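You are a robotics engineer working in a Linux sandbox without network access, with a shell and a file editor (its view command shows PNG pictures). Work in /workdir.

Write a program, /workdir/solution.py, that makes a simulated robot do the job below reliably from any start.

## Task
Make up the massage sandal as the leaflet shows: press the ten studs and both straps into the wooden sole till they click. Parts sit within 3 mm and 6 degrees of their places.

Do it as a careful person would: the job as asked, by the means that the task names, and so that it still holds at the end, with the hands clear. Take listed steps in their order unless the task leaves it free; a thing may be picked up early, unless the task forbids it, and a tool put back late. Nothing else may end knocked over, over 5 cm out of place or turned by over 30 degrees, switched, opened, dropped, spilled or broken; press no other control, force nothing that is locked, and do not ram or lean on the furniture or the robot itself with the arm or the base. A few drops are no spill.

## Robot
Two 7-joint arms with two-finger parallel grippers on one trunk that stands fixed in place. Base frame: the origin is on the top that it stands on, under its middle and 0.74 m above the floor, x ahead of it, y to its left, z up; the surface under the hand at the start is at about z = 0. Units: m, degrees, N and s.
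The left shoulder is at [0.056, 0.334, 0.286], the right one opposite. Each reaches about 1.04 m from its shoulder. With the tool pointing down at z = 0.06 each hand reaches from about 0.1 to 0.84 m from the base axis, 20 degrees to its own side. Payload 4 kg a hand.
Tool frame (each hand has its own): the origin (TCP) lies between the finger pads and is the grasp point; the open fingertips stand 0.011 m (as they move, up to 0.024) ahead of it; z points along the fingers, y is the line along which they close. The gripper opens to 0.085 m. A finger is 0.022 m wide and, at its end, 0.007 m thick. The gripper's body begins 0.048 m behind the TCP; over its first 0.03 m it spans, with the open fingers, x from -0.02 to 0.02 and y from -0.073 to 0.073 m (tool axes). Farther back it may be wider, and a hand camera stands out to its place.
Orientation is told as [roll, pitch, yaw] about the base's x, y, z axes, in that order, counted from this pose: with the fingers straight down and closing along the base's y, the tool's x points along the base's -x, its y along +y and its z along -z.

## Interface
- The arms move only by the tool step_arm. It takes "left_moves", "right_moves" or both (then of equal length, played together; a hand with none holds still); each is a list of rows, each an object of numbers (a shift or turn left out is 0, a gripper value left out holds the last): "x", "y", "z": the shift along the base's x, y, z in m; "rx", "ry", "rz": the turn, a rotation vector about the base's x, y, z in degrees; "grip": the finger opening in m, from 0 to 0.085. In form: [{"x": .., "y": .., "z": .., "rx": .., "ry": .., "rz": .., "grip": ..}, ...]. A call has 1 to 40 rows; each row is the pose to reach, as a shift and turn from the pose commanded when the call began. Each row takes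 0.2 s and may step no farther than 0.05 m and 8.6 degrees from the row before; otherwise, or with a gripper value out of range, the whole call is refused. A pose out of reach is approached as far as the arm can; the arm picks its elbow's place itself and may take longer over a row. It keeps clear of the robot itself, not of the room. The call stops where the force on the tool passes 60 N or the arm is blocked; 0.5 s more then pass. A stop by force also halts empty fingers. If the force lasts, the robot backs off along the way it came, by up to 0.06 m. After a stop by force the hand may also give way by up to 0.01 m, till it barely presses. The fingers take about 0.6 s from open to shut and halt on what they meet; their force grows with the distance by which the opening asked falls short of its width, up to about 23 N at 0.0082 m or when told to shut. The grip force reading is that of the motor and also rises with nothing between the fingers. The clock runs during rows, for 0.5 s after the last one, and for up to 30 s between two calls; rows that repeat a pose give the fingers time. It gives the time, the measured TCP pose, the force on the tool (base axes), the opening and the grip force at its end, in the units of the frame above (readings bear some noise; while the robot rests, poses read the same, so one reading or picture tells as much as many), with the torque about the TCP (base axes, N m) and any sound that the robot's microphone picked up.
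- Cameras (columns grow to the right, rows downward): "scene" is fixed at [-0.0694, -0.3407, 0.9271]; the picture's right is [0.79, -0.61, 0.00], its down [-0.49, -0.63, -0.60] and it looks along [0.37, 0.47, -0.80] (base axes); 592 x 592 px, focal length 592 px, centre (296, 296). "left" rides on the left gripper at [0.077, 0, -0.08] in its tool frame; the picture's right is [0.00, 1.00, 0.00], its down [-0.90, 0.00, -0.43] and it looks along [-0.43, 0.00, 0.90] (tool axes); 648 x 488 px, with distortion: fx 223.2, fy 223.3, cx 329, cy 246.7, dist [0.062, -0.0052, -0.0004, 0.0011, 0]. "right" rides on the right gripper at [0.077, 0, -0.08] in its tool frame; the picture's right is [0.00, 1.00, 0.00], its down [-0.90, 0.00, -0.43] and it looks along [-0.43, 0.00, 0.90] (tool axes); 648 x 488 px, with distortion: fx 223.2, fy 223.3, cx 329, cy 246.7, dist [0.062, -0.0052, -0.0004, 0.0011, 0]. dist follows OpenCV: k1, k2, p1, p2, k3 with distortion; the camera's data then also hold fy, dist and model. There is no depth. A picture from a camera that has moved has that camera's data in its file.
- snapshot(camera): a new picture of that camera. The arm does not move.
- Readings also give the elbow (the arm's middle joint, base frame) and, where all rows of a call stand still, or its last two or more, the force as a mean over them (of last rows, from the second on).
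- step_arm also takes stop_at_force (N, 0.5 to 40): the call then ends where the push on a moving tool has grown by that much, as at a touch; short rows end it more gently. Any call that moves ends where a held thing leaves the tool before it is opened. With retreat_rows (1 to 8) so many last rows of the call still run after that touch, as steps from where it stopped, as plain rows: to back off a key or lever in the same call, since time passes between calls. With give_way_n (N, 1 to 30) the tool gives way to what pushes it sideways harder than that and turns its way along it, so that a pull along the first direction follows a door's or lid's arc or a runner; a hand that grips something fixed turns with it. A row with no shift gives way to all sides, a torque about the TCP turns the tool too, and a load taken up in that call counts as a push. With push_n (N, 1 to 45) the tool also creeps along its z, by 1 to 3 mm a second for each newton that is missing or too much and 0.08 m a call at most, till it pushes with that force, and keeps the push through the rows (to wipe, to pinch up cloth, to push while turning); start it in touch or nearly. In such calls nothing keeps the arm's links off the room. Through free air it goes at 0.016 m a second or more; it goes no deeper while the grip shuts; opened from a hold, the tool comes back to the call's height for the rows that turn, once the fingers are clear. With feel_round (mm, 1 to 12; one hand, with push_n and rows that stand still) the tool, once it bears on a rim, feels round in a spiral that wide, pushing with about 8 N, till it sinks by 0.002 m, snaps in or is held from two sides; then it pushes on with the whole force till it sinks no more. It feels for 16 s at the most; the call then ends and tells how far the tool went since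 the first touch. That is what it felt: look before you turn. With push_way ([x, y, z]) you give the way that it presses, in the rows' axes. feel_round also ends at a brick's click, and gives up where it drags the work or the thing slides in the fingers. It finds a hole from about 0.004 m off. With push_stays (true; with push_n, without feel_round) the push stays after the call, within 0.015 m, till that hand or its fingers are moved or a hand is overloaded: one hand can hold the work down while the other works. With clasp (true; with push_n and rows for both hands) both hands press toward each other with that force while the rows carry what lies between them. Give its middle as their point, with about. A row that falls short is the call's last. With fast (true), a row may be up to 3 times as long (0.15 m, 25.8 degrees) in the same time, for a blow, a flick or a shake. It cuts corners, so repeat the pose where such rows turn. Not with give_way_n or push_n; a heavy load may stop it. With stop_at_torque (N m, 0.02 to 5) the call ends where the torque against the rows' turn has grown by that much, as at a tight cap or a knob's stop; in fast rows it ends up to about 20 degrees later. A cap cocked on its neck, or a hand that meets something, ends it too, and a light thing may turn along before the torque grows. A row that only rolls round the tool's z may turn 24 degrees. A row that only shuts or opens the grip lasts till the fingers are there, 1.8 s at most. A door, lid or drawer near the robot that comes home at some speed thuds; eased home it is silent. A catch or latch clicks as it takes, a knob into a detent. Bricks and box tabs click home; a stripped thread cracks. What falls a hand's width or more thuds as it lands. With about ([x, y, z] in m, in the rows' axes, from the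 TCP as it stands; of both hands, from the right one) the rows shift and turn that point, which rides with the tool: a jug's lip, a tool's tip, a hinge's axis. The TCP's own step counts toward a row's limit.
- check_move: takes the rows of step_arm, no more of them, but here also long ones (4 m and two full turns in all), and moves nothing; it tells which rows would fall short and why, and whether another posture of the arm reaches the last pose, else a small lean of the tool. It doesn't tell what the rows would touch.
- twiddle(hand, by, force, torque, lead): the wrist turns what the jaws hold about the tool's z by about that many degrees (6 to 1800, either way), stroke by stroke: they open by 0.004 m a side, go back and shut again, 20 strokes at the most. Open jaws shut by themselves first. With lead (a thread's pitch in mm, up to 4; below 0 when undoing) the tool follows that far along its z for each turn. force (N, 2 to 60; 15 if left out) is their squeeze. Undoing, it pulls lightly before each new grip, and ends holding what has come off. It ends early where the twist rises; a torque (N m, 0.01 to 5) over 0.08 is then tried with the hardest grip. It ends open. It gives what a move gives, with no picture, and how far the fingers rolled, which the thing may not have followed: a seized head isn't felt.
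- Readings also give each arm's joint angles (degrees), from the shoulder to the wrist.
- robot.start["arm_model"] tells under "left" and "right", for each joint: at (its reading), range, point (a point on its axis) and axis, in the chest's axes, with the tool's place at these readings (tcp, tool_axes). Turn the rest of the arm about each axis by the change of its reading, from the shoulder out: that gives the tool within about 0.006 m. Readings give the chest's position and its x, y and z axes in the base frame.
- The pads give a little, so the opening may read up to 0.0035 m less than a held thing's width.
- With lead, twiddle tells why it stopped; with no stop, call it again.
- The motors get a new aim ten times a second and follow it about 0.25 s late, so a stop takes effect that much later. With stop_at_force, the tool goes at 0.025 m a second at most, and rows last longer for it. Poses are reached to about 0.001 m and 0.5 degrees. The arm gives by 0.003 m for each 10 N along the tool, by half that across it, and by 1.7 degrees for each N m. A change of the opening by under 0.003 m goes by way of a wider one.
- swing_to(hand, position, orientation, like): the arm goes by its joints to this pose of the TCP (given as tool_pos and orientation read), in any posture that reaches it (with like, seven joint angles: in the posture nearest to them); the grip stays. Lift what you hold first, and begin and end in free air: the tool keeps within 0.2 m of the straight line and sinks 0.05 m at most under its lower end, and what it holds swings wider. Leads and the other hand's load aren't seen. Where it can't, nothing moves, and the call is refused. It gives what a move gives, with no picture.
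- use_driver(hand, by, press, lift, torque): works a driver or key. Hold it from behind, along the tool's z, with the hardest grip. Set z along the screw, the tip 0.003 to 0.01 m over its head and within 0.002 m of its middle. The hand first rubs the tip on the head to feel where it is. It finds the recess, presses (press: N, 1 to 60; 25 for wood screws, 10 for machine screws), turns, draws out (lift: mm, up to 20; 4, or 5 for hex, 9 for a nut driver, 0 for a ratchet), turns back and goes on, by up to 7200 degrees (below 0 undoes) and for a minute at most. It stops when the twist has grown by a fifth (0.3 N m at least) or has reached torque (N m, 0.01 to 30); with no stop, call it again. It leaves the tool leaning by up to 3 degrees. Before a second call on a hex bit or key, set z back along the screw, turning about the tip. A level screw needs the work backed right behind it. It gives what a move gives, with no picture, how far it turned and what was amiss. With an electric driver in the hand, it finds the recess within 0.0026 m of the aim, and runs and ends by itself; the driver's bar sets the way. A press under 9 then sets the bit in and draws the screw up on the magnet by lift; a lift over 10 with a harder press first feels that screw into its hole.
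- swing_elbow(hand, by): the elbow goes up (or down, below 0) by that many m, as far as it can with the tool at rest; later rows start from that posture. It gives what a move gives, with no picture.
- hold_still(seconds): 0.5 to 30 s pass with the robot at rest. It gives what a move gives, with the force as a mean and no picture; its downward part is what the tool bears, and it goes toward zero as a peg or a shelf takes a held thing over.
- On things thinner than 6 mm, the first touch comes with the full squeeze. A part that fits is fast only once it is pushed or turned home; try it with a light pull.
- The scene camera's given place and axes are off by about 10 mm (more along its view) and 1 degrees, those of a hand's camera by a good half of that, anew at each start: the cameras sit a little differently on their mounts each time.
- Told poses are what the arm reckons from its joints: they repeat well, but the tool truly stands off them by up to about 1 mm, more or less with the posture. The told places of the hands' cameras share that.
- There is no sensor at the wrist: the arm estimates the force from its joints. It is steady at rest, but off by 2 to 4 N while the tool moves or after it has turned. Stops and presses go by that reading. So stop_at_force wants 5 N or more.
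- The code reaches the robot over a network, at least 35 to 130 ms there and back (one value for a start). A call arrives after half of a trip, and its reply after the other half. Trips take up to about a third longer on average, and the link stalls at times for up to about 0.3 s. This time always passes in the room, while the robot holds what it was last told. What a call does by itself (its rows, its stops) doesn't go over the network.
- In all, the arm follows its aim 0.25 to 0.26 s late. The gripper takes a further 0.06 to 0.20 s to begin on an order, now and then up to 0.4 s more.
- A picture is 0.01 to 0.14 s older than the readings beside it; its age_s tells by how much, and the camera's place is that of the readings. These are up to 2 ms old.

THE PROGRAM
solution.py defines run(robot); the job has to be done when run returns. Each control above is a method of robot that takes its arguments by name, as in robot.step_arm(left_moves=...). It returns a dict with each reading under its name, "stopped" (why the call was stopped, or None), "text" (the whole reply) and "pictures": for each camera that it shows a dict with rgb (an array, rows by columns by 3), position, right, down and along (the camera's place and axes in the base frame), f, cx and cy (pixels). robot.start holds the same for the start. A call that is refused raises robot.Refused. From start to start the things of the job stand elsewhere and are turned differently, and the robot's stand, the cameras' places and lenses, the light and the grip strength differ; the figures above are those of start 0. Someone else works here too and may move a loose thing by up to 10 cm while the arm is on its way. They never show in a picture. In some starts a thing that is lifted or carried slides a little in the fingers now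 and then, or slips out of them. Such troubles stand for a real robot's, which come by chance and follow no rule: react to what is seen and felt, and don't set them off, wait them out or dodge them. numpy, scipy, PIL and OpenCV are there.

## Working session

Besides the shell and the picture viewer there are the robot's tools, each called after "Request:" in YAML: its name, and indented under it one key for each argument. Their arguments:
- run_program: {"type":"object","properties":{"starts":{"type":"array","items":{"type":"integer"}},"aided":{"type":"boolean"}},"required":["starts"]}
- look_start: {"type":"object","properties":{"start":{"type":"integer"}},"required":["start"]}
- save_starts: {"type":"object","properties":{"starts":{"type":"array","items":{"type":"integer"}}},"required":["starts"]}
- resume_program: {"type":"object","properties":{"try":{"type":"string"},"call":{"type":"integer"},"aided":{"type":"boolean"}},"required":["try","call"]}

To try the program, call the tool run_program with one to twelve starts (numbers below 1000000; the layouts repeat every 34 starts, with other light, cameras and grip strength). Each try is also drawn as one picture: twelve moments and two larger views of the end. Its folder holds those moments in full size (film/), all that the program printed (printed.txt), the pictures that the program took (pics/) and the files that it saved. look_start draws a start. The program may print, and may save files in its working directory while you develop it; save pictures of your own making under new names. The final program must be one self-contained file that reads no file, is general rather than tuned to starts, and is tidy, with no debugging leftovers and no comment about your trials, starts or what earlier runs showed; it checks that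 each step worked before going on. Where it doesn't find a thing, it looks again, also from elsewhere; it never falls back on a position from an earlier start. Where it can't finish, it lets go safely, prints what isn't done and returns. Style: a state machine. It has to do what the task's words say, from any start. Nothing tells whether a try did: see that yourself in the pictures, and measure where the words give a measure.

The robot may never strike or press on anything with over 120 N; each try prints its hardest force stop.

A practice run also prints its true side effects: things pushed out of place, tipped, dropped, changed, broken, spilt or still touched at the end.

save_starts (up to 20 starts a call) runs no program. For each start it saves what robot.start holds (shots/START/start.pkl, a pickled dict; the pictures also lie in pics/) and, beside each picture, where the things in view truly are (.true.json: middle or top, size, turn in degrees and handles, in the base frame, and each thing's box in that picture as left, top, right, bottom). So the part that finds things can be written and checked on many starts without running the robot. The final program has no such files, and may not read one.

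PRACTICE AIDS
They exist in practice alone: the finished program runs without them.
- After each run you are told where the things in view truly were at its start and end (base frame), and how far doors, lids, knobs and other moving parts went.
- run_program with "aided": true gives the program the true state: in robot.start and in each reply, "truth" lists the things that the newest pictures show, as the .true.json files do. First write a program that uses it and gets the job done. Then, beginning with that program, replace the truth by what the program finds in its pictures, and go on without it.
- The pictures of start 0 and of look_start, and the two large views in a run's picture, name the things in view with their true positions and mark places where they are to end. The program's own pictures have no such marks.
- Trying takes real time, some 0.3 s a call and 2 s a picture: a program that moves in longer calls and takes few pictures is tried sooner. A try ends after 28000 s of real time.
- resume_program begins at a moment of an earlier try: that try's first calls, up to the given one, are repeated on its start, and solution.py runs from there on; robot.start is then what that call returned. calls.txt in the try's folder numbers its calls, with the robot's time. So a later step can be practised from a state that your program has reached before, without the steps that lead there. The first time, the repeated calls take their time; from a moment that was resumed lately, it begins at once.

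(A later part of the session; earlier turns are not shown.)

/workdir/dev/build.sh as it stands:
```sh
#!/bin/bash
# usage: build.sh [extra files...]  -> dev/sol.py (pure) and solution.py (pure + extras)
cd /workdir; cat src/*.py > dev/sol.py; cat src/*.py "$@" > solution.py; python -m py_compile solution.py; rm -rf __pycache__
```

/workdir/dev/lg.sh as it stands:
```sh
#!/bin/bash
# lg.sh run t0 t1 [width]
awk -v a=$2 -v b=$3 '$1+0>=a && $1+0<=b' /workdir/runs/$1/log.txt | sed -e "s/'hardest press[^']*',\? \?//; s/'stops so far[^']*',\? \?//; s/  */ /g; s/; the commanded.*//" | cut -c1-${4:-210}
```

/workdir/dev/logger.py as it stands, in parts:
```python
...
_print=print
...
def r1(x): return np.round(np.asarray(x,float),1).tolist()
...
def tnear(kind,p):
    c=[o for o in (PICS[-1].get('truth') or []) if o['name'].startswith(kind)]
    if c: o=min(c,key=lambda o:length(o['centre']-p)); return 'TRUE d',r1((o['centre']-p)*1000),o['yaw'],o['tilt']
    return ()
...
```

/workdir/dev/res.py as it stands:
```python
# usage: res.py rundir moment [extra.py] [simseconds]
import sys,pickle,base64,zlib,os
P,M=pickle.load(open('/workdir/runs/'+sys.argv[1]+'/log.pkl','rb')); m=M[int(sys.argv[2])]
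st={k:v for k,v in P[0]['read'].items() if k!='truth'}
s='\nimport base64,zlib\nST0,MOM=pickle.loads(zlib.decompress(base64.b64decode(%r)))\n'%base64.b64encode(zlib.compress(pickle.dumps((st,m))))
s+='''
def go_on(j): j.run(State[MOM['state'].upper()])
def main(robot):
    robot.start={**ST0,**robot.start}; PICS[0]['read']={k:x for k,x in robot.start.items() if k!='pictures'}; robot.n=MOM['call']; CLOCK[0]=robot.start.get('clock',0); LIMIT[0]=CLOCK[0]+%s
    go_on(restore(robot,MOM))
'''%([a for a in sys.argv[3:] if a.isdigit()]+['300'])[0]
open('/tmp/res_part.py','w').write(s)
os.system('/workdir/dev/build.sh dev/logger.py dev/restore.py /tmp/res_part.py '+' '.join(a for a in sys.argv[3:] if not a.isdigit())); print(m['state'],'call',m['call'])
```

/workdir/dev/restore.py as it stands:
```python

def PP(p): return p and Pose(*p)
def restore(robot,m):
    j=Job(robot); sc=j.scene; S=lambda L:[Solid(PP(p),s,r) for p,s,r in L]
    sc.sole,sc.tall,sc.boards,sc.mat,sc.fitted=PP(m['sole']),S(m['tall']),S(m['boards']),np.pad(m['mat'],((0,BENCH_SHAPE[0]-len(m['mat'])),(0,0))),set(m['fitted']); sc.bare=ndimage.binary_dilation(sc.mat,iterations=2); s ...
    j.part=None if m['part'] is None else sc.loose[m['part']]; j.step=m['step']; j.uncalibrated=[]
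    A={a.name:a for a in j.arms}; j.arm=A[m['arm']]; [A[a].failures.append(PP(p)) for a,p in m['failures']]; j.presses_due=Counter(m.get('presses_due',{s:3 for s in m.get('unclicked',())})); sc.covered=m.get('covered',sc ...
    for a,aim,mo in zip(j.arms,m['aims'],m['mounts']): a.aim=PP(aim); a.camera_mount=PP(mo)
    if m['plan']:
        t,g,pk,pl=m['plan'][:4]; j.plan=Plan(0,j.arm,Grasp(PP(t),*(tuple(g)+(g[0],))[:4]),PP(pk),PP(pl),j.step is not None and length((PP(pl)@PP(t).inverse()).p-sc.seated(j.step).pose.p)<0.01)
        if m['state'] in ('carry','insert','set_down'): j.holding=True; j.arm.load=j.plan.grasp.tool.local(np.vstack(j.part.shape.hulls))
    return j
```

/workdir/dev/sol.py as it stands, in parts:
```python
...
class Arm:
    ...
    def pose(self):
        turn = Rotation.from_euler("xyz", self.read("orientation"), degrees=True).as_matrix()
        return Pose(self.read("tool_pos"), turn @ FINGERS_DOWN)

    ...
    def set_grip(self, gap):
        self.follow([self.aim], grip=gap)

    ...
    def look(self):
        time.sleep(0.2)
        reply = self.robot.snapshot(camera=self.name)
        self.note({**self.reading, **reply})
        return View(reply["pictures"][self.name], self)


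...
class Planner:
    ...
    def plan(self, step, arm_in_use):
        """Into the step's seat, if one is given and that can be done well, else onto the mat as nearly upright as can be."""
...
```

Request:
run_program:
  starts: [55,56,57,58,59,60,36,40,61,66]

```text
start 55: the program ran to its end; ended at 674 s after 296 calls; force stops 0; side effects: none; picture: runs/024_start55/film.png
truly, at the start (base frame, m): wooden sole middle [0.306, 0.193, 0.014], turned -87.0 degrees; red massage stud middle [0.21, -0.063, 0.012], turned -42.0 degrees; blue massage stud middle [0.135, -0.051, 0.012], turned -126.0 degrees; yellow massage stud middle [0.223, -0.102, 0.014], turned -117.0 degrees; red massage stud middle [0.138, 0.206, 0.012], turned 17.0 degrees; red massage stud middle [0.497, 0.435, 0.012], turned -32.0 degrees; blue massage stud middle [0.196, 0.072, 0.012], turned -167.0 degrees; yellow massage stud middle [0.424, 0.167, 0.014], turned 12.0 degrees; blue massage stud middle [0.175, 0.265, 0.012], turned 149.0 degrees; brown instep strap middle [0.419, 0.538, 0.035], turned 30.0 degrees; black toe strap middle [0.178, -0.26, 0.028], turned 82.0 degrees; sandal parts board middle [0.323, 0.455, 0.009], turned -90.0 degrees; sandal parts board middle [0.355, -0.08, 0.009], turned -86.0 degrees; sandal leaflet middle [0.598, 0.138, 0.133], turned -83.0 degrees; upturned shoe middle [0.478, -0.33, 0.08], turned -90.0 degrees
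truly, at the end (base frame, m): wooden sole middle [0.305, 0.193, 0.014], turned -87.0 degrees; red massage stud middle [0.285, 0.154, 0.03], turned -36.0 degrees; blue massage stud middle [0.283, 0.264, 0.03], turned -38.0 degrees; blue massage stud middle [0.296, 0.09, 0.03], turned -24.0 degrees; yellow massage stud middle [0.3, 0.192, 0.032], turned 114.0 degrees; yellow massage stud middle [0.298, 0.232, 0.032], turned -50.0 degrees; red massage stud middle [0.299, 0.299, 0.03], turned 24.0 degrees; red massage stud middle [0.327, 0.156, 0.03], turned -97.0 degrees; yellow massage stud middle [0.33, 0.087, 0.032], turned 50.0 degrees; blue massage stud middle [0.317, 0.265, 0.03], turned 131.0 degrees; brown instep strap middle [0.3, 0.192, 0.053], turned 93.0 degrees; black toe strap middle [0.309, 0.124, 0.046], turned 92.0 degrees; sandal parts board middle [0.323, 0.455, 0.009], turned -90.0 degrees
674 The sandal is made up.
rss 213 MB cpu 61

start 56: the program ran to its end; ended at 685 s after 297 calls; force stops 0; side effects: none; picture: runs/024_start56/film.png
truly, at the start (base frame, m): wooden sole middle [0.303, 0.196, 0.014], turned -90.0 degrees; red massage stud middle [0.172, -0.145, 0.012], turned 125.0 degrees; blue massage stud middle [0.221, 0.38, 0.012], turned -26.0 degrees; blue massage stud middle [0.443, 0.062, 0.012], turned 151.0 degrees; yellow massage stud middle [0.487, 0.475, 0.014], turned -32.0 degrees; yellow massage stud middle [0.418, 0.199, 0.014], turned -140.0 degrees; red massage stud middle [0.387, 0.64, 0.012], turned -77.0 degrees; red massage stud middle [0.23, 0.548, 0.02], turned 26.0 degrees; blue massage stud middle [0.18, 0.119, 0.012], turned 38.0 degrees; yellow massage stud middle [0.222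, -0.057, 0.014], turned 30.0 degrees; blue massage stud middle [0.427, 0.509, 0.012], turned -57.0 degrees; brown instep strap middle [0.161, 0.456, 0.035], turned 68.0 degrees; black toe strap middle [0.414, -0.192, 0.028], turned 170.0 degrees; sandal parts board middle [0.323, 0.455, 0.009], turned -90.0 degrees; sandal parts board middle [0.323, -0.103, 0.009], turned -99.0 degrees; sandal leaflet middle [0.596, 0.125, 0.133], turned -81.0 degrees
truly, at the end (base frame, m): wooden sole middle [0.303, 0.197, 0.014], turned -89.0 degrees; red massage stud middle [0.323, 0.159, 0.03], turned 132.0 degrees; blue massage stud middle [0.318, 0.269, 0.03], turned -88.0 degrees; yellow massage stud middle [0.324, 0.09, 0.032], turned -136.0 degrees; yellow massage stud middle [0.297, 0.237, 0.032], turned 157.0 degrees; red massage stud middle [0.281, 0.159, 0.03], turned -147.0 degrees; red massage stud middle [0.301, 0.303, 0.03], turned -9.0 degrees; blue massage stud middle [0.284, 0.269, 0.03], turned 89.0 degrees; yellow massage stud middle [0.298, 0.197, 0.032], turned -33.0 degrees; blue massage stud middle [0.29, 0.095, 0.03], turned 3.0 degrees; brown instep strap middle [0.298, 0.197, 0.053], turned 91.0 degrees; black toe strap middle [0.305, 0.128, 0.046], turned 91.0 degrees; cream tray middle [0.183, 0.935, 0.018], turned -90.0 degrees; sandal parts board middle [0.323, 0.455, 0.009], turned -90.0 degrees
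685 The sandal is made up.
rss 213 MB cpu 60

start 57: the program ran to its end; ended at 662 s after 290 calls; force stops 0; side effects: none; picture: runs/024_start57/film.png
truly, at the start (base frame, m): wooden sole middle [0.276, 0.132, 0.014], turned -93.0 degrees; red massage stud middle [0.112, -0.112, 0.012], turned 175.0 degrees; blue massage stud middle [0.296, 0.297, 0.012], turned 93.0 degrees; blue massage stud middle [0.431, -0.096, 0.012], turned 12.0 degrees; yellow massage stud middle [0.389, 0.208, 0.014], turned -87.0 degrees; yellow massage stud middle [0.138, -0.236, 0.014], turned -161.0 degrees; red massage stud middle [0.181, 0.221, 0.012], turned -141.0 degrees; blue massage stud middle [0.503, -0.174, 0.012], turned 112.0 degrees; yellow massage stud middle [0.391, 0.157, 0.014], turned 70.0 degrees; blue massage stud middle [0.406, 0.466, 0.012], turned -69.0 degrees; brown instep strap middle [0.142, 0.491, 0.035], turned -140.0 degrees; black toe strap middle [0.42, -0.252, 0.028], turned -47.0 degrees; sandal leaflet middle [0.547, 0.152, 0.133], turned -96.0 degrees; sandal parts board middle [0.273, 0.405, 0.009], turned -90.0 degrees; sandal parts board middle [0.276, -0.136, 0.009], turned -95.0 degrees; upturned shoe middle [0.428, -0.38, 0.08], turned -90.0 degrees
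truly, at the end (base frame, m): wooden sole middle [0.276, 0.133, 0.014], turned -93.0 degrees; red massage stud middle [0.252, 0.096, 0.03], turned 122.0 degrees; blue massage stud middle [0.295, 0.204, 0.03], turned 166.0 degrees; blue massage stud middle [0.261, 0.206, 0.03], turned -39.0 degrees; yellow massage stud middle [0.273, 0.173, 0.032], turned -151.0 degrees; yellow massage stud middle [0.291, 0.025, 0.032], turned 163.0 degrees; red massage stud middle [0.28, 0.239, 0.03], turned 49.0 degrees; red massage stud middle [0.294, 0.094, 0.03], turned -98.0 degrees; yellow massage stud middle [0.271, 0.133, 0.032], turned 114.0 degrees; blue massage stud middle [0.257, 0.032, 0.03], turned 71.0 degrees; brown instep strap middle [0.271, 0.133, 0.053], turned 88.0 degrees; black toe strap middle [0.274, 0.064, 0.046], turned -92.0 degrees
662 The sandal is made up.
rss 213 MB cpu 65

start 58: the program ran to its end; ended at 967 s after 469 calls; force stops 0; side effects: none; picture: runs/024_start58/film.png
truly, at the start (base frame, m): wooden sole middle [0.289, 0.178, 0.014], turned -80.0 degrees; red massage stud middle [0.318, -0.241, 0.012], turned -11.0 degrees; blue massage stud middle [0.144, 0.348, 0.012], turned 58.0 degrees; blue massage stud middle [0.156, 0.027, 0.012], turned -72.0 degrees; yellow massage stud middle [0.187, 0.388, 0.014], turned -51.0 degrees; yellow massage stud middle [0.256, 0.056, 0.007], turned 3.0 degrees; red massage stud middle [0.456, 0.358, 0.012], turned 139.0 degrees; red massage stud middle [0.369, 0.356, 0.02], turned 68.0 degrees; blue massage stud middle [0.397, 0.314, 0.012], turned -53.0 degrees; yellow massage stud middle [0.224, -0.048, 0.014], turned -21.0 degrees; blue massage stud middle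 [0.148, 0.484, 0.012], turned 53.0 degrees; brown instep strap middle [0.212, 0.628, 0.035], turned 89.0 degrees; black toe strap middle [0.232, -0.174, 0.013], turned 178.0 degrees; sandal parts board middle [0.336, -0.088, 0.009], turned -87.0 degrees; sandal parts board middle [0.323, 0.455, 0.009], turned -90.0 degrees; sandal leaflet middle [0.582, 0.113, 0.133], turned -93.0 degrees
truly, at the end (base frame, m): wooden sole middle [0.289, 0.179, 0.014], turned -80.0 degrees; red massage stud middle [0.315, 0.145, 0.03], turned 23.0 degrees; blue massage stud middle [0.293, 0.253, 0.03], turned 2.0 degrees; blue massage stud middle [0.301, 0.111, 0.03], turned 8.0 degrees; yellow massage stud middle [0.277, 0.218, 0.032], turned 163.0 degrees; yellow massage stud middle [0.326, 0.077, 0.032], turned 22.0 degrees; red massage stud middle [0.273, 0.138, 0.03], turned 175.0 degrees; red massage stud middle [0.27, 0.283, 0.03], turned 99.0 degrees; blue massage stud middle [0.292, 0.076, 0.03], turned -26.0 degrees; yellow massage stud middle [0.284, 0.178, 0.032], turned -97.0 degrees; blue massage stud middle [0.259, 0.247, 0.03], turned 20.0 degrees; brown instep strap middle [0.284, 0.178, 0.053], turned -80.0 degrees; black toe strap middle [0.301, 0.111, 0.046], turned -80.0 degrees; sandal parts board middle [0.323, 0.455, 0.009], turned -90.0 degrees
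966 The sandal is made up.
rss 252 MB cpu 84

start 59: the program ran to its end; ended at 848 s after 392 calls; force stops 0; side effects: none; picture: runs/024_start59/film.png
truly, at the start (base frame, m): wooden sole middle [0.33, 0.185, 0.014], turned -88.0 degrees; red massage stud middle [0.529, -0.079, 0.012], turned 25.0 degrees; blue massage stud middle [0.487, 0.48, 0.012], turned -81.0 degrees; blue massage stud middle [0.219, 0.039, 0.012], turned 79.0 degrees; yellow massage stud middle [0.433, 0.286, 0.014], turned 104.0 degrees; yellow massage stud middle [0.454, -0.118, 0.014], turned -165.0 degrees; red massage stud middle [0.197, 0.124, 0.012], turned 131.0 degrees; red massage stud middle [0.366, 0.555, 0.02], turned -3.0 degrees; blue massage stud middle [0.369, 0.005, 0.02], turned 58.0 degrees; yellow massage stud middle [0.43, 0.183, 0.014], turned 91.0 degrees; blue massage stud middle [0.243, 0.323, 0.012], turned 51.0 degrees; brown instep strap middle [0.151, 0.473, 0.035], turned -170.0 degrees; black toe strap middle [0.193, -0.141, 0.028], turned 33.0 degrees; sandal leaflet middle [0.608, 0.23, 0.133], turned -85.0 degrees; sandal parts board middle [0.323, 0.455, 0.009], turned -90.0 degrees; sandal parts board middle [0.323, -0.095, 0.009], turned -90.0 degrees
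truly, at the end (base frame, m): wooden sole middle [0.328, 0.185, 0.014], turned -88.0 degrees; red massage stud middle [0.35, 0.147, 0.03], turned -93.0 degrees; blue massage stud middle [0.317, 0.082, 0.03], turned -126.0 degrees; blue massage stud middle [0.308, 0.256, 0.03], turned 109.0 degrees; yellow massage stud middle [0.352, 0.078, 0.032], turned -101.0 degrees; red massage stud middle [0.324, 0.291, 0.03], turned 176.0 degrees; red massage stud middle [0.308, 0.146, 0.03], turned -75.0 degrees; blue massage stud middle [0.331, 0.116, 0.03], turned -140.0 degrees; yellow massage stud middle [0.323, 0.185, 0.032], turned 150.0 degrees; blue massage stud middle [0.342, 0.257, 0.03], turned 0.0 degrees; brown instep strap middle [0.323, 0.185, 0.053], turned 92.0 degrees; black toe strap middle [0.331, 0.116, 0.046], turned 92.0 degrees; cream tray middle [0.183, 0.935, 0.018], turned -90.0 degrees; sandal parts board middle [0.323, 0.455, 0.009], turned -90.0 degrees
207 PICK: the red part is not in the fingers as it should be
848 The sandal is made up.
rss 244 MB cpu 105

start 60: the program ran to its end; ended at 1042 s after 485 calls; force stops 0; side effects: none; picture: runs/024_start60/film.png
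truly, at the start (base frame, m): wooden sole middle [0.312, 0.19, 0.014], turned -80.0 degrees; red massage stud middle [0.369, -0.201, 0.012], turned -29.0 degrees; blue massage stud middle [0.463, 0.508, 0.012], turned 100.0 degrees; blue massage stud middle [0.208, -0.161, 0.012], turned -66.0 degrees; yellow massage stud middle [0.426, -0.079, 0.014], turned 126.0 degrees; red massage stud middle [0.187, 0.166, 0.012], turned 157.0 degrees; red massage stud middle [0.456, 0.404, 0.012], turned -136.0 degrees; blue massage stud middle [0.477, -0.074, 0.012], turned -96.0 degrees; yellow massage stud middle [0.195, 0.122, 0.014], turned 98.0 degrees; blue massage stud middle [0.421, 0.481, 0.012], turned 146.0 degrees; brown instep strap middle [0.129, 0.414, 0.035], turned -91.0 degrees; black toe strap middle [0.191, -0.049, 0.028], turned -1.0 degrees; sandal parts board middle [0.323, -0.095, 0.009], turned -90.0 degrees; upturned shoe middle [0.478, -0.33, 0.08], turned -90.0 degrees; sandal parts board middle [0.323, 0.455, 0.009], turned -90.0 degrees; sandal leaflet middle [0.602, 0.146, 0.133], turned -89.0 degrees
truly, at the end (base frame, m): wooden sole middle [0.311, 0.19, 0.014], turned -79.0 degrees; red massage stud middle [0.338, 0.157, 0.03], turned -83.0 degrees; blue massage stud middle [0.317, 0.087, 0.03], turned 2.0 degrees; blue massage stud middle [0.314, 0.264, 0.03], turned 39.0 degrees; yellow massage stud middle [0.299, 0.229, 0.032], turned -124.0 degrees; yellow massage stud middle [0.351, 0.089, 0.032], turned 167.0 degrees; red massage stud middle [0.291, 0.294, 0.03], turned 173.0 degrees; red massage stud middle [0.297, 0.149, 0.03], turned -109.0 degrees; yellow massage stud middle [0.306, 0.189, 0.032], turned 41.0 degrees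; blue massage stud middle [0.28, 0.258, 0.03], turned -172.0 degrees; brown instep strap middle [0.306, 0.189, 0.053], turned -80.0 degrees; black toe strap middle [0.325, 0.123, 0.046], turned 101.0 degrees; sandal parts board middle [0.321, 0.455, 0.009], turned -90.0 degrees
353 CARRY: the left arm did not get through: stopped in row 13 (left hand): the held thing left the tool; the comm
498 SET_DOWN: the left arm did not get through: stopped in row 33 (left hand): the held thing left the tool; the c
672 INSPECT: the blue part is not where it was seen
1042 The sandal is made up.
rss 247 MB cpu 125

start 36: the program ran to its end; ended at 668 s after 305 calls; force stops 0; side effects: none; picture: runs/024_start36/film.png
truly, at the start (base frame, m): wooden sole middle [0.318, 0.188, 0.014], turned -91.0 degrees; red massage stud middle [0.48, -0.188, 0.012], turned -178.0 degrees; blue massage stud middle [0.212, 0.299, 0.012], turned -53.0 degrees; blue massage stud middle [0.432, 0.101, 0.012], turned -109.0 degrees; yellow massage stud middle [0.207, 0.354, 0.014], turned -155.0 degrees; yellow massage stud middle [0.334, -0.202, 0.014], turned -45.0 degrees; red massage stud middle [0.226, 0.135, 0.012], turned -152.0 degrees; red massage stud middle [0.476, 0.417, 0.012], turned 102.0 degrees; blue massage stud middle [0.292, -0.203, 0.012], turned 83.0 degrees; yellow massage stud middle [0.21, 0.054, 0.014], turned 158.0 degrees; brown instep strap middle [0.141, 0.456, 0.035], turned 105.0 degrees; black toe strap middle [0.198, -0.179, 0.028], turned 167.0 degrees; sandal leaflet middle [0.604, 0.143, 0.133], turned -85.0 degrees; sandal parts board middle [0.323, 0.455, 0.009], turned -90.0 degrees; sandal parts board middle [0.34, -0.079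, 0.009], turned -85.0 degrees; upturned shoe middle [0.478, -0.33, 0.08], turned -90.0 degrees
truly, at the end (base frame, m): wooden sole middle [0.317, 0.188, 0.014], turned -91.0 degrees; red massage stud middle [0.295, 0.15, 0.03], turned 115.0 degrees; blue massage stud middle [0.334, 0.26, 0.03], turned -122.0 degrees; yellow massage stud middle [0.313, 0.228, 0.032], turned 129.0 degrees; yellow massage stud middle [0.336, 0.081, 0.032], turned -128.0 degrees; red massage stud middle [0.318, 0.294, 0.03], turned -115.0 degrees; red massage stud middle [0.337, 0.15, 0.03], turned 26.0 degrees; blue massage stud middle [0.302, 0.086, 0.03], turned -134.0 degrees; yellow massage stud middle [0.312, 0.188, 0.032], turned -126.0 degrees; blue massage stud middle [0.3, 0.26, 0.03], turned 57.0 degrees; brown instep strap middle [0.312, 0.188, 0.053], turned 89.0 degrees; black toe strap middle [0.317, 0.119, 0.046], turned 89.0 degrees; sandal parts board middle [0.323, 0.455, 0.009], turned -90.0 degrees
668 The sandal is made up.
rss 213 MB cpu 59

start 40: the program ran to its end; ended at 870 s after 405 calls; force stops 0; side effects: none; picture: runs/024_start40/film.png
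truly, at the start (base frame, m): wooden sole middle [0.335, 0.199, 0.014], turned -93.0 degrees; red massage stud middle [0.189, -0.079, 0.012], turned -102.0 degrees; blue massage stud middle [0.431, 0.319, 0.012], turned 77.0 degrees; blue massage stud middle [0.431, -0.021, 0.012], turned 149.0 degrees; yellow massage stud middle [0.181, 0.161, 0.014], turned -68.0 degrees; yellow massage stud middle [0.249, 0.23, 0.014], turned 115.0 degrees; red massage stud middle [0.206, 0.239, 0.012], turned 33.0 degrees; blue massage stud middle [0.428, 0.067, 0.012], turned 115.0 degrees; yellow massage stud middle [0.25, 0.196, 0.014], turned -150.0 degrees; blue massage stud middle [0.429, 0.357, 0.012], turned -130.0 degrees; brown instep strap middle [0.384, 0.629, 0.035], turned -162.0 degrees; black toe strap middle [0.398, -0.195, 0.028], turned -78.0 degrees; sandal leaflet middle [0.593, 0.247, 0.133], turned -98.0 degrees; sandal parts board middle [0.323, -0.095, 0.009], turned -90.0 degrees; sandal parts board middle [0.323, 0.455, 0.009], turned -90.0 degrees; upturned shoe middle [0.478, -0.33, 0.08], turned -90.0 degrees
truly, at the end (base frame, m): wooden sole middle [0.335, 0.2, 0.014], turned -93.0 degrees; red massage stud middle [0.312, 0.164, 0.03], turned -100.0 degrees; blue massage stud middle [0.321, 0.273, 0.03], turned 96.0 degrees; blue massage stud middle [0.316, 0.099, 0.03], turned -172.0 degrees; yellow massage stud middle [0.35, 0.093, 0.032], turned -176.0 degrees; red massage stud middle [0.34, 0.306, 0.03], turned -138.0 degrees; red massage stud middle [0.353, 0.161, 0.03], turned -27.0 degrees; blue massage stud middle [0.333, 0.131, 0.03], turned -108.0 degrees; yellow massage stud middle [0.33, 0.201, 0.032], turned -112.0 degrees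; blue massage stud middle [0.355, 0.272, 0.03], turned -133.0 degrees; brown instep strap middle [0.33, 0.201, 0.053], turned 87.0 degrees; black toe strap middle [0.333, 0.131, 0.046], turned -92.0 degrees; cream tray middle [0.183, 0.935, 0.018], turned -90.0 degrees; sandal parts board middle [0.323, 0.455, 0.009], turned -90.0 degrees
262 PICK: the red part is not in the fingers as it should be
869 The sandal is made up.
rss 244 MB cpu 96

start 61: the program ran to its end; ended at 834 s after 370 calls; force stops 0; side effects: none; picture: runs/024_start61/film.png
truly, at the start (base frame, m): wooden sole middle [0.329, 0.199, 0.014], turned -95.0 degrees; red massage stud middle [0.436, -0.029, 0.012], turned 138.0 degrees; blue massage stud middle [0.183, 0.431, 0.012], turned -168.0 degrees; blue massage stud middle [0.433, -0.21, 0.012], turned -8.0 degrees; yellow massage stud middle [0.434, 0.263, 0.014], turned 17.0 degrees; yellow massage stud middle [0.226, 0.179, 0.014], turned 107.0 degrees; red massage stud middle [0.463, 0.457, 0.012], turned -173.0 degrees; red massage stud middle [0.237, 0.24, 0.012], turned -122.0 degrees; blue massage stud middle [0.234, 0.105, 0.012], turned 62.0 degrees; yellow massage stud middle [0.405, 0.009, 0.014], turned 41.0 degrees; blue massage stud middle [0.434, 0.307, 0.012], turned 141.0 degrees; brown instep strap middle [0.447, 0.574, 0.018], turned 38.0 degrees; sandal parts board middle [0.328, 0.463, 0.009], turned -96.0 degrees; sandal parts board middle [0.323, -0.095, 0.009], turned -90.0 degrees; sandal leaflet middle [0.615, 0.178, 0.133], turned -91.0 degrees; upturned shoe middle [0.478, -0.33, 0.08], turned -90.0 degrees
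truly, at the end (base frame, m): wooden sole middle [0.328, 0.199, 0.014], turned -95.0 degrees; red massage stud middle [0.336, 0.305, 0.03], turned 62.0 degrees; blue massage stud middle [0.35, 0.27, 0.03], turned 46.0 degrees; blue massage stud middle [0.322, 0.131, 0.03], turned -13.0 degrees; yellow massage stud middle [0.338, 0.091, 0.032], turned 8.0 degrees; yellow massage stud middle [0.326, 0.24, 0.032], turned 27.0 degrees; red massage stud middle [0.344, 0.16, 0.03], turned 97.0 degrees; red massage stud middle [0.302, 0.163, 0.03], turned 107.0 degrees; blue massage stud middle [0.316, 0.273, 0.03], turned 114.0 degrees; yellow massage stud middle [0.323, 0.2, 0.032], turned 17.0 degrees; blue massage stud middle [0.305, 0.099, 0.03], turned -129.0 degrees; brown instep strap middle [0.323, 0.2, 0.053], turned -95.0 degrees; black toe strap middle [0.322, 0.131, 0.046], turned 85.0 degrees; sandal parts board middle [0.328, 0.463, 0.009], turned -96.0 degrees
163 PICK: the red part is not in the fingers as it should be
833 The sandal is made up.
rss 237 MB cpu 87

start 66: the program ran to its end; ended at 684 s after 304 calls; force stops 0; side effects: none; picture: runs/024_start66/film.png
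truly, at the start (base frame, m): wooden sole middle [0.25, 0.12, 0.014], turned -85.0 degrees; red massage stud middle [0.154, 0.037, 0.012], turned -78.0 degrees; blue massage stud middle [0.161, 0.333, 0.012], turned 150.0 degrees; blue massage stud middle [0.318, -0.233, 0.02], turned -13.0 degrees; yellow massage stud middle [0.395, 0.14, 0.014], turned -167.0 degrees; yellow massage stud middle [0.15, 0.133, 0.014], turned 147.0 degrees; red massage stud middle [0.155, 0.273, 0.012], turned -157.0 degrees; red massage stud middle [0.373, 0.262, 0.012], turned 63.0 degrees; blue massage stud middle [0.156, 0.173, 0.012], turned 21.0 degrees; yellow massage stud middle [0.374, 0.034, 0.014], turned -169.0 degrees; blue massage stud middle [0.387, 0.08, 0.012], turned -41.0 degrees; brown instep strap middle [0.353, 0.559, 0.035], turned 90.0 degrees; black toe strap middle [0.133, -0.111, 0.028], turned 30.0 degrees; sandal leaflet middle [0.552, 0.086, 0.133], turned -86.0 degrees; sandal parts board middle [0.277, -0.173, 0.009], turned -92.0 degrees; upturned shoe middle [0.428, -0.38, 0.08], turned -90.0 degrees
truly, at the end (base frame, m): wooden sole middle [0.25, 0.12, 0.014], turned -85.0 degrees; red massage stud middle [0.231, 0.08, 0.03], turned 57.0 degrees; blue massage stud middle [0.26, 0.193, 0.03], turned 96.0 degrees; yellow massage stud middle [0.278, 0.015, 0.032], turned -104.0 degrees; yellow massage stud middle [0.242, 0.159, 0.032], turned -86.0 degrees; red massage stud middle [0.241, 0.226, 0.03], turned -153.0 degrees; red massage stud middle [0.273, 0.084, 0.03], turned 107.0 degrees; blue massage stud middle [0.226, 0.19, 0.03], turned 176.0 degrees; yellow massage stud middle [0.245, 0.12, 0.032], turned -81.0 degrees; blue massage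 stud middle [0.244, 0.017, 0.03], turned 165.0 degrees; brown instep strap middle [0.245, 0.12, 0.053], turned 94.0 degrees; black toe strap middle [0.256, 0.051, 0.046], turned -85.0 degrees
683 The sandal is made up.
rss 213 MB cpu 66
```

```bash
cd /workdir; python dev/dig.py 024; for d in runs/024_*; do echo $d $(grep -c "heard: snap" $d/log.txt); done
```

```text
--- 024_start36
   red:r0 red:r0 red:l0 blu:l30 blu:l0 blu:l0 blu:l0 yel:l30 yel:l0 yel:r0 bla:r15 bro:l30
   held max None lik [(0.86, 'app'), (0.87, 'ins'), (0.89, 'app')]
--- 024_start40
  262.4 !!! PICK: the red part is not in the fingers as it should be
   red:r0 red:r0 red:l0 red/t90:l90(w20,c27)> red/t90:l43(w20,c12)> red:l0 blu:l0 blu:l0 blu:l0 blu:l0 yel:r0 yel:r0 yel:r0 bla:r0 bro:l0
   held max None lik [(0.85, 'app'), (0.87, 'app'), (0.89, 'app')]
--- 024_start55
   red:l30 red:r0 red:l0 blu:l30 blu:l15 blu:r0 blu:r0 yel:l0 yel:l30 yel:l0 bla:l15 bro:l0
   held max None lik [(0.86, 'app'), (0.88, 'app'), (0.88, 'ins')]
--- 024_start56
   red:l15 red:l0 red:l0 blu/t14:l15 blu:r0 blu:l0 blu:l0 yel:l0 yel:r0 yel:l0 bla:r0 bro:l30
   held max None lik [(0.76, 'app'), (0.84, 'app'), (0.87, 'app')]
--- 024_start57
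   red:r0 red:r15 red:l0 blu:r0 blu:r0 blu:r0 blu:l0 yel:l0 yel:l0 yel:r30 bla:r0 bro:l30
   held max None lik [(0.88, 'app'), (0.88, 'app'), (0.88, 'app')]
--- 024_start58
  389.0 felt [-0.0004, -0.0023, -0.0097]
   red:l15 red:l0 red:l0 blu:l40 blu:l15 blu:r0 blu:l0 yel:l30 yel/t90:l90(w14,c34)> yel:r0 yel/t90:l35(w14,c11)> yel:l0 bla/t90:l90(w5,c27)> bla/t90:l45(w8,c11)> bla/t90:l64(w5,c15)> bla/t90:l64(w5,c13)> bla:l0 bro:l0
   held max None lik [(0.79, 'app'), (0.86, 'app'), (0.86, 'app')]
--- 024_start59
  207.8 !!! PICK: the red part is not in the fingers as it should be
   red:r0 red:r0 red:l0 red/t90:l90(w20,c30)> red/t90:l43(w20,c12)> red:l0 blu:l15 blu:l0 blu:l0 blu:l0 yel:l0 yel:l0 yel:r0 bla:l0 bro:l30
   held max None lik [(0.86, 'app'), (0.86, 'ins'), (0.88, 'app')]
--- 024_start60
  353.2 carry #157 F [-0.9, 1.0, 1.1] stopped in row 13 (left hand): the held thing left the tool
  353.2 !!! CARRY: the left arm did not get through: stopped in row 13 (left hand): the held thing left the tool; the commanded pose is now the measured
  498.8 set_down #218 F [1.2, -1.1, -4.7] stopped in row 33 (left hand): the held thing left the tool
  498.8 !!! SET_DOWN: the left arm did not get through: stopped in row 33 (left hand): the held thing left the tool; the commanded pose is now the measu
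  661.9 set_down #291 F [0.6, 0.4, -0.3] stopped in row 3 (left hand): the held thing left the tool
  672.0 !!! INSPECT: the blue part is not where it was seen
  937.5 felt [-0.0043, -0.0021, -0.0105]
   red:l15 red:l0 red:r15 blu:l0 blu:l30 blu:l0 blu:r0 blu/t90:l43(w16,c13)> blu/t90:l90(w16,c27)> blu/t90:l43(w16,c12)> blu/t90:l43(w16,c12)> blu:l0 yel:l15 yel:r0 yel/t3:r0 bla:r0 bro:l45
   held max None lik [(0.0, 'ins'), (0.76, 'app'), (0.84, 'app')]
--- 024_start61
  60.7 survey #20 F [-3.6, -10.5, -6.4] 
  63.2 survey #22 F [-3.7, -8.7, -5.7] 
  91.9 calibrate #36 F [-5.5, -7.7, -5.3] 
  105.7 calibrate #40 F [-3.0, -6.5, -5.9] 
  163.3 !!! PICK: the red part is not in the fingers as it should be
  207.4 survey #78 F [-4.7, -7.7, -6.7] 
  209.9 survey #80 F [-2.9, -8.9, -5.9] 
  257.1 approach #92 F [-1.8, -5.4, -7.1] 
  329.9 approach #120 F [-4.7, -8.7, -6.8] 
  331.7 approach #121 F [-4.7, -5.8, -5.7] 
  489.0 inspect #196 F [-4.6, -8.2, -4.1] 
  494.3 approach #198 F [-3.2, -7.5, -4.9] 
   red:l15 red:l0 red/t55:r30 red:l0 blu:l30 blu:r0 blu:r0 blu:l0 yel:r0 yel:r0 yel:l0 bla:r30 bro/t90:l60(w5,c13)> bro:l0
   held max None lik [(0.85, 'ins'), (0.86, 'app'), (0.86, 'ins')]
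--- 024_start66
  283.6 felt [-0.0013, 0.002, -0.0099]
   red:l30 red:r0 red:l0 blu:l30 blu:r0 blu:r0 blu:l0 yel:r0 yel:r0 yel:l0 bla:l0 bro:l0
   held max None lik [(0.72, 'ins'), (0.78, 'app'), (0.88, 'ins')]
runs/024_start36 12
runs/024_start40 12
runs/024_start55 12
runs/024_start56 12
runs/024_start57 12
runs/024_start58 12
runs/024_start59 12
runs/024_start60 12
runs/024_start61 12
runs/024_start66 12
```

```bash
cd /workdir; dev/lg.sh 024_start40 250 265 220; echo; dev/lg.sh 024_start59 196 210 220; echo; dev/lg.sh 024_start61 150 166 220; echo;  dev/lg.sh 024_start61 0 110 160 | grep "#"
```

```text
 252.4 #95 l 14 [78.2, 643.8, 82.0] err [-0.4, 0.1, 0.6] 0.8 F [-1.0, 2.0, -5.0] gap 85.3 j3 29 
 252.4 pic 32 left inspect 
 252.4 likeness 0.94 2 
 252.4 part red [213.7, 610.0, 12.0] tilt 0 az 0 yaw 6 floor 0.0
 252.4 == make_plan m22 2
 252.4 plan left c0.8 w20/33 a0 lean 0>0 IN cpu 0.7
 252.4 == approach m23 2
 256.2 #97 l 6 [213.7, 610.0, 86.1] err [0.4, 0.1, 0.7] 0.8 F [-3.3, -0.1, -7.2] gap 32.8 j3 25 
 256.2 pic 33 left approach 
 256.2 likeness 0.95 1 
 256.2 part red [213.9, 609.6, 12.0] tilt 0 az 0 yaw 6 floor 0.0
 256.2 == pick m24 2
 259.4 #99 l 4 [213.9, 609.6, 36.1] err [-0.4, 0.1, 0.4] 0.8 F [1.9, -0.9, -0.2] gap 32.8 j3 17 stop_a=10 
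 260.4 #100 l 2 [213.9, 609.6, 36.1] err [0.0, 0.7, 0.6] 0.4 F [0.3, 0.1, 1.6] gap 32.8 j3 16 
 261.4 #101 l 2 [213.9, 609.6, 36.1] err [-0.3, -0.9, -1.1] 0.4 F [0.8, 0.0, 0.3] gap 32.8 j3 16 
 262.4 #102 l 1 [213.9, 609.6, 36.1] err [-0.2, -0.8, -1.1] 0.3 F [0.1, -0.5, 0.8] gap 0.0 j3 16 
 262.4 !!! PICK: the red part is not in the fingers as it should be
 262.4 == recover m25 2
 263.2 #103 l 1 [213.7, 608.8, 35.0] err [0.5, -0.8, -1.2] 0.0 F [2.3, 0.5, 0.1] gap 0.0 j3 16 
 264.2 #104 l 1 [213.7, 608.8, 35.0] err [0.1, -0.6, -1.2] 0.0 F [0.8, -0.4, -0.5] gap 8.0 j3 16 

 197.6 #76 r 8 [626.5, -180.5, 82.0] err [-0.1, -0.3, -0.2] 0.0 F [-5.1, 6.6, 1.1] gap 28.4 j3 3 
 197.6 pic 27 right inspect 
 197.6 likeness 0.92 2 
 197.6 part red [529.3, -79.1, 12.0] tilt 0 az 0 yaw 1 floor 0.0
 197.6 == make_plan m14 1
 197.6 plan right c0.2 w20/33 a0 lean 0>0 IN cpu 1.8
 197.6 == approach m15 1
 197.6 route r [626.5, -180.5, 82.0] -> [529.3, -79.1, 86.1] [[529.0, -79.0, 216.0]] cpu 0.1
 203.3 #78 r 11 [529.3, -79.1, 86.1] err [-0.3, 0.1, -0.5] 0.1 F [-3.8, 5.3, 0.6] gap 33.2 j3 -4 
 203.3 pic 28 right approach 
 203.3 likeness 0.94 1 
 203.3 part red [529.1, -79.3, 12.0] tilt 0 az 0 yaw 1 floor 0.0
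 203.3 == pick m16 1
 206.6 #80 r 4 [529.1, -79.3, 36.1] err [0.1, -0.1, -0.2] 0.2 F [-0.1, -1.5, 1.1] gap 33.2 j3 -4 stop_a=10 
 207.8 #81 r 1 [529.1, -79.3, 36.1] err [0.1, -0.1, -0.2] 0.2 F [-0.2, -1.6, 1.0] gap 0.0 j3 -4 
 207.8 !!! PICK: the red part is not in the fingers as it should be
 207.8 == recover m17 1
 208.5 #82 r 1 [529.2, -79.4, 35.9] err [0.0, 0.0, 0.0] 0.0 F [0.1, -1.5, 0.9] gap 0.0 j3 -4 
 209.5 #83 r 1 [529.2, -79.4, 35.9] err [0.0, 0.0, 0.0] 0.0 F [0.5, -1.8, 0.5] gap 8.0 j3 -4 

 153.3 #54 l 14 [333.8, 342.0, 82.0] err [-0.4, -0.2, 0.2] 0.2 F [-1.5, 2.9, 1.6] gap 85.1 j3 12 
 153.3 pic 22 left inspect 
 153.3 likeness 0.91 2 
 153.3 part red [236.5, 239.6, 12.0] tilt 0 az 0 yaw -6 floor 0.0
 153.3 == make_plan m6 0
 153.3 plan left c2.5 w20/33 a15 lean 15>15 IN cpu 1.7
 153.3 == approach m7 0
 159.0 #56 l 10 [247.5, 231.5, 86.3] err [-0.1, -0.2, -0.2] 0.3 F [-2.6, 2.6, 1.6] gap 32.5 j3 23 
 159.0 pic 23 left approach 
 159.0 likeness 0.90 1 
 159.0 part red [235.9, 240.3, 12.0] tilt 0 az 0 yaw -6 floor 0.0
 159.0 == pick m8 0
 162.2 #58 l 4 [236.5, 239.9, 38.0] err [-0.1, 0.2, 0.2] 0.3 F [-0.3, 0.6, 0.1] gap 32.5 j3 18 stop_a=10 
 163.3 #59 l 1 [236.5, 239.9, 38.0] err [-0.1, 0.2, 0.2] 0.3 F [-0.3, 0.5, 0.1] gap 0.0 j3 18 
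 163.3 !!! PICK: the red part is not in the fingers as it should be
 163.3 == recover m9 0
 164.1 #60 l 1 [236.4, 240.1, 38.2] err [0.0, 0.0, 0.0] 0.0 F [-0.2, 0.5, 0.1] gap 0.0 j3 18 
 165.1 #61 l 1 [236.4, 240.1, 38.2] err [0.0, 0.0, 0.0] 0.0 F [-0.3, 0.6, 0.1] gap 8.1 j3 18 

 1.6 #1 l 5 [421.7, 396.9, 350.0] err [-0.6, 0.3, 0.0] 0.0 F [-0.5, 1.1, -0.1] gap 85.1 j3 79 
 3.2 #2 r 5 [376.3, -6.5, 350.0] err [-0.7, 0.1, -0.2] 0.1 F [-0.5, 0.3, -1.8] gap 85.1 j3 -3 
 25.6 #5 l 18 [170.0, 640.0, 320.0] err [0.0, 0.1, 0.1] 0.2 F [-1.4, 2.4, 2.0] gap 85.1 j3 16 
 29.8 #7 l 16 [420.0, 500.0, 320.0] err [-0.1, -0.5, 0.2] 0.5 F [-4.0, 4.2, 1.8] gap 85.1 j3 -14 
 35.1 #9 l 22 [200.0, 90.0, 320.0] err [-0.6, 0.2, -0.0] 0.4 F [-2.5, 2.9, 1.6] gap 85.1 j3 -40 
 39.5 #11 l 17 [400.0, 240.0, 320.0] err [-0.1, -0.2, 0.6] 0.2 F [-2.1, 2.6, 1.9] gap 85.1 j3 -23 
 44.9 #13 l 22 [460.0, 560.0, 320.0] err [0.0, -0.3, 0.2] 0.0 F [-0.7, 2.0, 0.5] gap 85.1 j3 -32 
 47.8 #15 l 10 [280.0, 600.0, 320.0] err [-0.7, -0.4, 0.4] 0.3 F [-1.7, 2.9, 1.7] gap 85.1 j3 -17 
 50.3 #17 l 8 [189.8, 729.4, 320.0] err [-0.7, 0.2, 0.2] 0.4 F [-3.2, 3.6, 2.0] gap 85.1 j3 -7 
 56.1 #18 r 26 [300.0, -400.0, 320.0] err [0.8, 0.5, 0.6] 0.3 F [-2.1, -4.0, -3.8] gap 85.1 j3 -17 
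 60.7 #20 r 18 [420.0, -200.0, 320.0] err [0.2, 0.8, -0.0] 0.4 F [-3.6, -10.5, -6.4] gap 85.1 j3 -37 
 63.2 #22 r 8 [400.0, 20.0, 320.0] err [0.3, 0.8, -0.1] 0.6 F [-3.7, -8.7, -5.7] gap 85.1 j3 -38 
 64.7 #24 elbow raised [56.8, -44.6, -10.3] None
 67.9 #25 r 13 [200.0, -100.0, 320.0] err [-0.1, 0.0, -0.0] 0.3 F [-1.7, -5.8, -3.2] gap 85.1 j3 -47 
 71.6 #27 r 14 [210.0, 70.0, 320.0] err [-0.2, -0.0, 0.1] 0.5 F [-0.1, -1.8, 0.8] gap 85.1 j3 -62 
 74.0 #29 elbow raised [46.2, -13.3, -4.2] None
 76.8 #30 r 11 [460.0, -200.0, 320.0] err [0.2, -0.6, -0.4] 0.4 F [-1.2, 0.1, -2.5] gap 85.1 j3 -11 
 83.9 #32 r 14 [325.6, 198.8, 200.0] err [0.2, 0.6, -0.7] 0.2 F [1.2, 2.4, 2.3] gap 85.1 j3 -25 
 87.9 #34 r 15 [325.6, 198.8, 130.0] err [0.7, 0.1, 0.0] 0.4 F [-2.3, -4.0, -5.5] gap 85.1 j3 1 
 91.9 #36 r 15 [325.6, 198.8, 130.0] err [-0.1, 0.3, -0.4] 0.3 F [-5.5, -7.7, -5.3] gap 85.1 j3 24 
 97.8 #38 r 25 [325.6, 198.8, 120.0] err [0.7, -0.2, -0.3] 0.3 F [-0.8, -2.3, -1.6] gap 85.1 j3 -21 
 105.7 #40 r 34 [256.3, -715.0, 317.5] err [-0.7, -0.2, -0.1] 0.1 F [-3.0, -6.5, -5.9] gap 85.1 j3 25 
 107.0 #41 r 3 [189.8, -729.4, 320.0] err [0.0, 0.5, 0.0] 0.2 F [-2.4, -7.1, -4.7] gap 85.1 j3 28 
```

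```bash
cd /workdir; for s in 40 59 61; do grep -h "part red" runs/024_start$s/log.txt | uniq -f1 | head -12; echo; done; grep -h -B2 "!!! PICK" runs/0[12]*/log.txt | cut -c1-170; cat > /tmp/x1.py <<'EOF'

def go_on(j):
    a=j.arm; a.aim=j.plan.pick
    def show(t):
        a.look(); _print(t,r1(a.gap*1000),r1(a.pose.p*1000),tnear('red',j.part.middle))
    show('before'); a.set_grip(0); _print(a.reading['text'][-300:]); show('after')
EOF
python dev/res.py 024_start59 16 /tmp/x1.py
```

```text
 160.9    part red [206.6, 240.0, 12.0] tilt 0 az 0 yaw 4 floor 0.0
 182.2    part red [205.4, 238.5, 12.0] tilt 0 az 0 yaw 4 floor 0.0
 213.9    part red [189.4, -79.6, 12.0] tilt 0 az 0 yaw -5 floor 0.0
 217.6    part red [189.0, -79.6, 12.0] tilt 0 az 0 yaw -5 floor 0.0
 252.4    part red [213.7, 610.0, 12.0] tilt 0 az 0 yaw 6 floor 0.0
 256.2    part red [213.9, 609.6, 12.0] tilt 0 az 0 yaw 6 floor 0.0
 359.2    part red [188.8, 673.3, 10.0] tilt 90 az 113 yaw 113 floor 0.0
 369.2    part red [188.7, 673.3, 10.0] tilt 90 az 113 yaw 113 floor 0.0
 411.9    part red [272.2, 631.5, 10.0] tilt 90 az -180 yaw -180 floor 0.0
 416.7    part red [273.2, 631.9, 10.0] tilt 90 az -180 yaw -180 floor 0.0
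 460.2    part red [567.6, 592.3, 12.0] tilt 0 az 0 yaw 4 floor 0.0

 153.3    part red [196.2, 124.0, 12.0] tilt 0 az 0 yaw 1 floor 0.0
 166.9    part red [197.7, 123.7, 12.0] tilt 0 az 0 yaw 1 floor 0.0
 197.6    part red [529.3, -79.1, 12.0] tilt 0 az 0 yaw 1 floor 0.0
 203.3    part red [529.1, -79.3, 12.0] tilt 0 az 0 yaw 1 floor 0.0
 304.3    part red [365.4, 554.4, 20.0] tilt 0 az 0 yaw 13 floor 8.0
 311.2    part red [365.2, 554.0, 20.0] tilt 0 az 0 yaw 13 floor 8.0
 339.3    part red [527.2, -21.8, 10.0] tilt 90 az 91 yaw 91 floor 0.0
 357.0    part red [527.6, -21.7, 10.0] tilt 90 az 91 yaw 91 floor 0.0
 409.6    part red [524.4, 559.9, 10.0] tilt 90 az 150 yaw 150 floor 0.0
 418.4    part red [526.6, 558.2, 10.0] tilt 90 az 150 yaw 150 floor 0.0
 457.4    part red [530.8, 635.9, 12.0] tilt 0 az 0 yaw 8 floor 0.0
 462.5    part red [530.7, 635.9, 12.0] tilt 0 az 0 yaw 8 floor 0.0

 153.3    part red [236.5, 239.6, 12.0] tilt 0 az 0 yaw -6 floor 0.0
 159.0    part red [235.9, 240.3, 12.0] tilt 0 az 0 yaw -6 floor 0.0
 246.5    part red [436.1, -28.4, 12.0] tilt 0 az 0 yaw -4 floor 0.0
 265.8    part red [433.9, -28.9, 12.0] tilt 0 az 0 yaw -4 floor 0.0
 312.0    part red [218.1, 319.5, 9.3] tilt 55 az -80 yaw -80 floor 0.0
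 331.7    part red [218.8, 321.3, 9.3] tilt 55 az -80 yaw -80 floor 0.0
 370.9    part red [462.4, 456.8, 12.0] tilt 0 az 0 yaw -5 floor 0.0
 374.7    part red [462.5, 457.1, 12.0] tilt 0 az 0 yaw -5 floor 0.0

 162.8   #68 l 2 [400.1, 278.0, 36.1] err [-0.1, -0.6, -0.3] 0.4 F [-1.5, -2.7, -0.4] gap 33.6 j3 -9  
 163.8   #69 l 1 [400.1, 278.0, 36.1] err [-0.2, -0.5, -0.4] 0.4 F [-1.5, -2.8, -0.5] gap 0.0 j3 -9  
 163.8 !!! PICK: the red part is not in the fingers as it should be
--
 680.7   #323 l 3 [611.4, -264.8, 61.7] err [-0.4, -0.0, -0.7] 0.2 F [-0.1, 0.2, -0.3] gap 21.2 j3 -24 stop_a=10 
 681.7   #324 l 1 [611.4, -264.8, 61.7] err [-0.3, 0.1, -0.5] 0.2 F [0.1, 0.3, -0.3] gap 0.0 j3 -24  
 681.7 !!! PICK: the black part is not in the fingers as it should be
--
 266.6   #104 l 2 [441.6, 552.1, 36.1] err [-0.1, 0.4, -0.0] 0.4 F [-0.2, -1.3, -0.5] gap 32.8 j3 18  
 267.5   #105 l 1 [441.6, 552.1, 36.1] err [-0.2, 0.4, -0.1] 0.4 F [-0.2, -1.2, -0.7] gap 0.0 j3 18  
 267.5 !!! PICK: the red part is not in the fingers as it should be
--
 937.3   #449 l 1 [565.4, 570.8, 63.5] err [-0.3, -0.2, 0.3] 0.5 F [-0.5, -0.1, 1.6] gap 25.9 j3 25  
 938.9   #450 l 5 [565.4, 570.8, 113.5] err [-0.2, -0.1, -0.2] 0.5 F [0.0, -0.4, 0.4] gap 0.0 j3 26  
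 938.9 !!! PICK: the black part is not in the fingers as it should be
--
 367.1   #152 l 1 [438.9, 172.0, 36.2] err [-0.0, -0.7, 0.5] 0.4 F [-0.6, 0.1, -0.5] gap 16.0 j3 9  
 368.7   #153 l 5 [438.9, 172.0, 86.2] err [-0.0, -0.8, 0.2] 0.4 F [-0.2, -0.3, -0.2] gap 0.0 j3 11  
 368.7 !!! PICK: the blue part is not in the fingers as it should be
--
 195.3   #80 l 2 [197.2, 519.4, 38.0] err [-1.2, 0.3, -0.5] 0.2 F [1.3, -1.0, -0.1] gap 33.3 j3 18  
 196.4   #81 l 1 [197.2, 519.4, 38.0] err [-1.1, 0.2, -0.5] 0.2 F [0.6, -0.3, -0.2] gap 0.0 j3 18  
 196.4 !!! PICK: the red part is not in the fingers as it should be
--
 417.9   #190 l 2 [203.6, 407.8, 38.2] err [0.2, 0.6, -0.2] 0.4 F [1.1, -0.2, 0.3] gap 27.6 j3 -10  
 419.2   #191 l 1 [203.6, 407.8, 38.2] err [0.8, 0.0, -0.3] 0.4 F [0.5, 0.1, -1.1] gap 0.0 j3 -10  
 419.2 !!! PICK: the yellow part is not in the fingers as it should be
--
 960.1   #452 l 3 [591.1, 473.8, 38.9] err [0.1, -0.3, -0.4] 0.1 F [-0.8, 1.5, 0.5] gap 18.5 j3 17 stop_a=10 
 961.3   #453 l 1 [591.1, 473.8, 38.9] err [0.2, -0.3, -0.3] 0.1 F [-0.9, 1.5, 0.2] gap 9.2 j3 17  
 961.3 !!! PICK: the black part is not in the fingers as it should be
--
 551.3   #251 l 3 [296.8, -212.0, 38.9] err [-0.6, 0.1, -0.0] 0.2 F [-1.2, -1.5, 0.5] gap 17.6 j3 -10 stop_a=10 
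 552.4   #252 l 1 [296.8, -212.0, 38.9] err [-0.6, 0.1, 0.1] 0.2 F [-1.5, -1.5, 0.8] gap 9.6 j3 -10  
 552.4 !!! PICK: the black part is not in the fingers as it should be
--
 261.4   #101 l 2 [213.9, 609.6, 36.1] err [-0.3, -0.9, -1.1] 0.4 F [0.8, 0.0, 0.3] gap 32.8 j3 16  
 262.4   #102 l 1 [213.9, 609.6, 36.1] err [-0.2, -0.8, -1.1] 0.3 F [0.1, -0.5, 0.8] gap 0.0 j3 16  
 262.4 !!! PICK: the red part is not in the fingers as it should be
--
 206.6   #80 r 4 [529.1, -79.3, 36.1] err [0.1, -0.1, -0.2] 0.2 F [-0.1, -1.5, 1.1] gap 33.2 j3 -4 stop_a=10 
 207.8   #81 r 1 [529.1, -79.3, 36.1] err [0.1, -0.1, -0.2] 0.2 F [-0.2, -1.6, 1.0] gap 0.0 j3 -4  
 207.8 !!! PICK: the red part is not in the fingers as it should be
--
 162.2   #58 l 4 [236.5, 239.9, 38.0] err [-0.1, 0.2, 0.2] 0.3 F [-0.3, 0.6, 0.1] gap 32.5 j3 18 stop_a=10 
 163.3   #59 l 1 [236.5, 239.9, 38.0] err [-0.1, 0.2, 0.2] 0.3 F [-0.3, 0.5, 0.1] gap 0.0 j3 18  
 163.3 !!! PICK: the red part is not in the fingers as it should be
pick call 79
```

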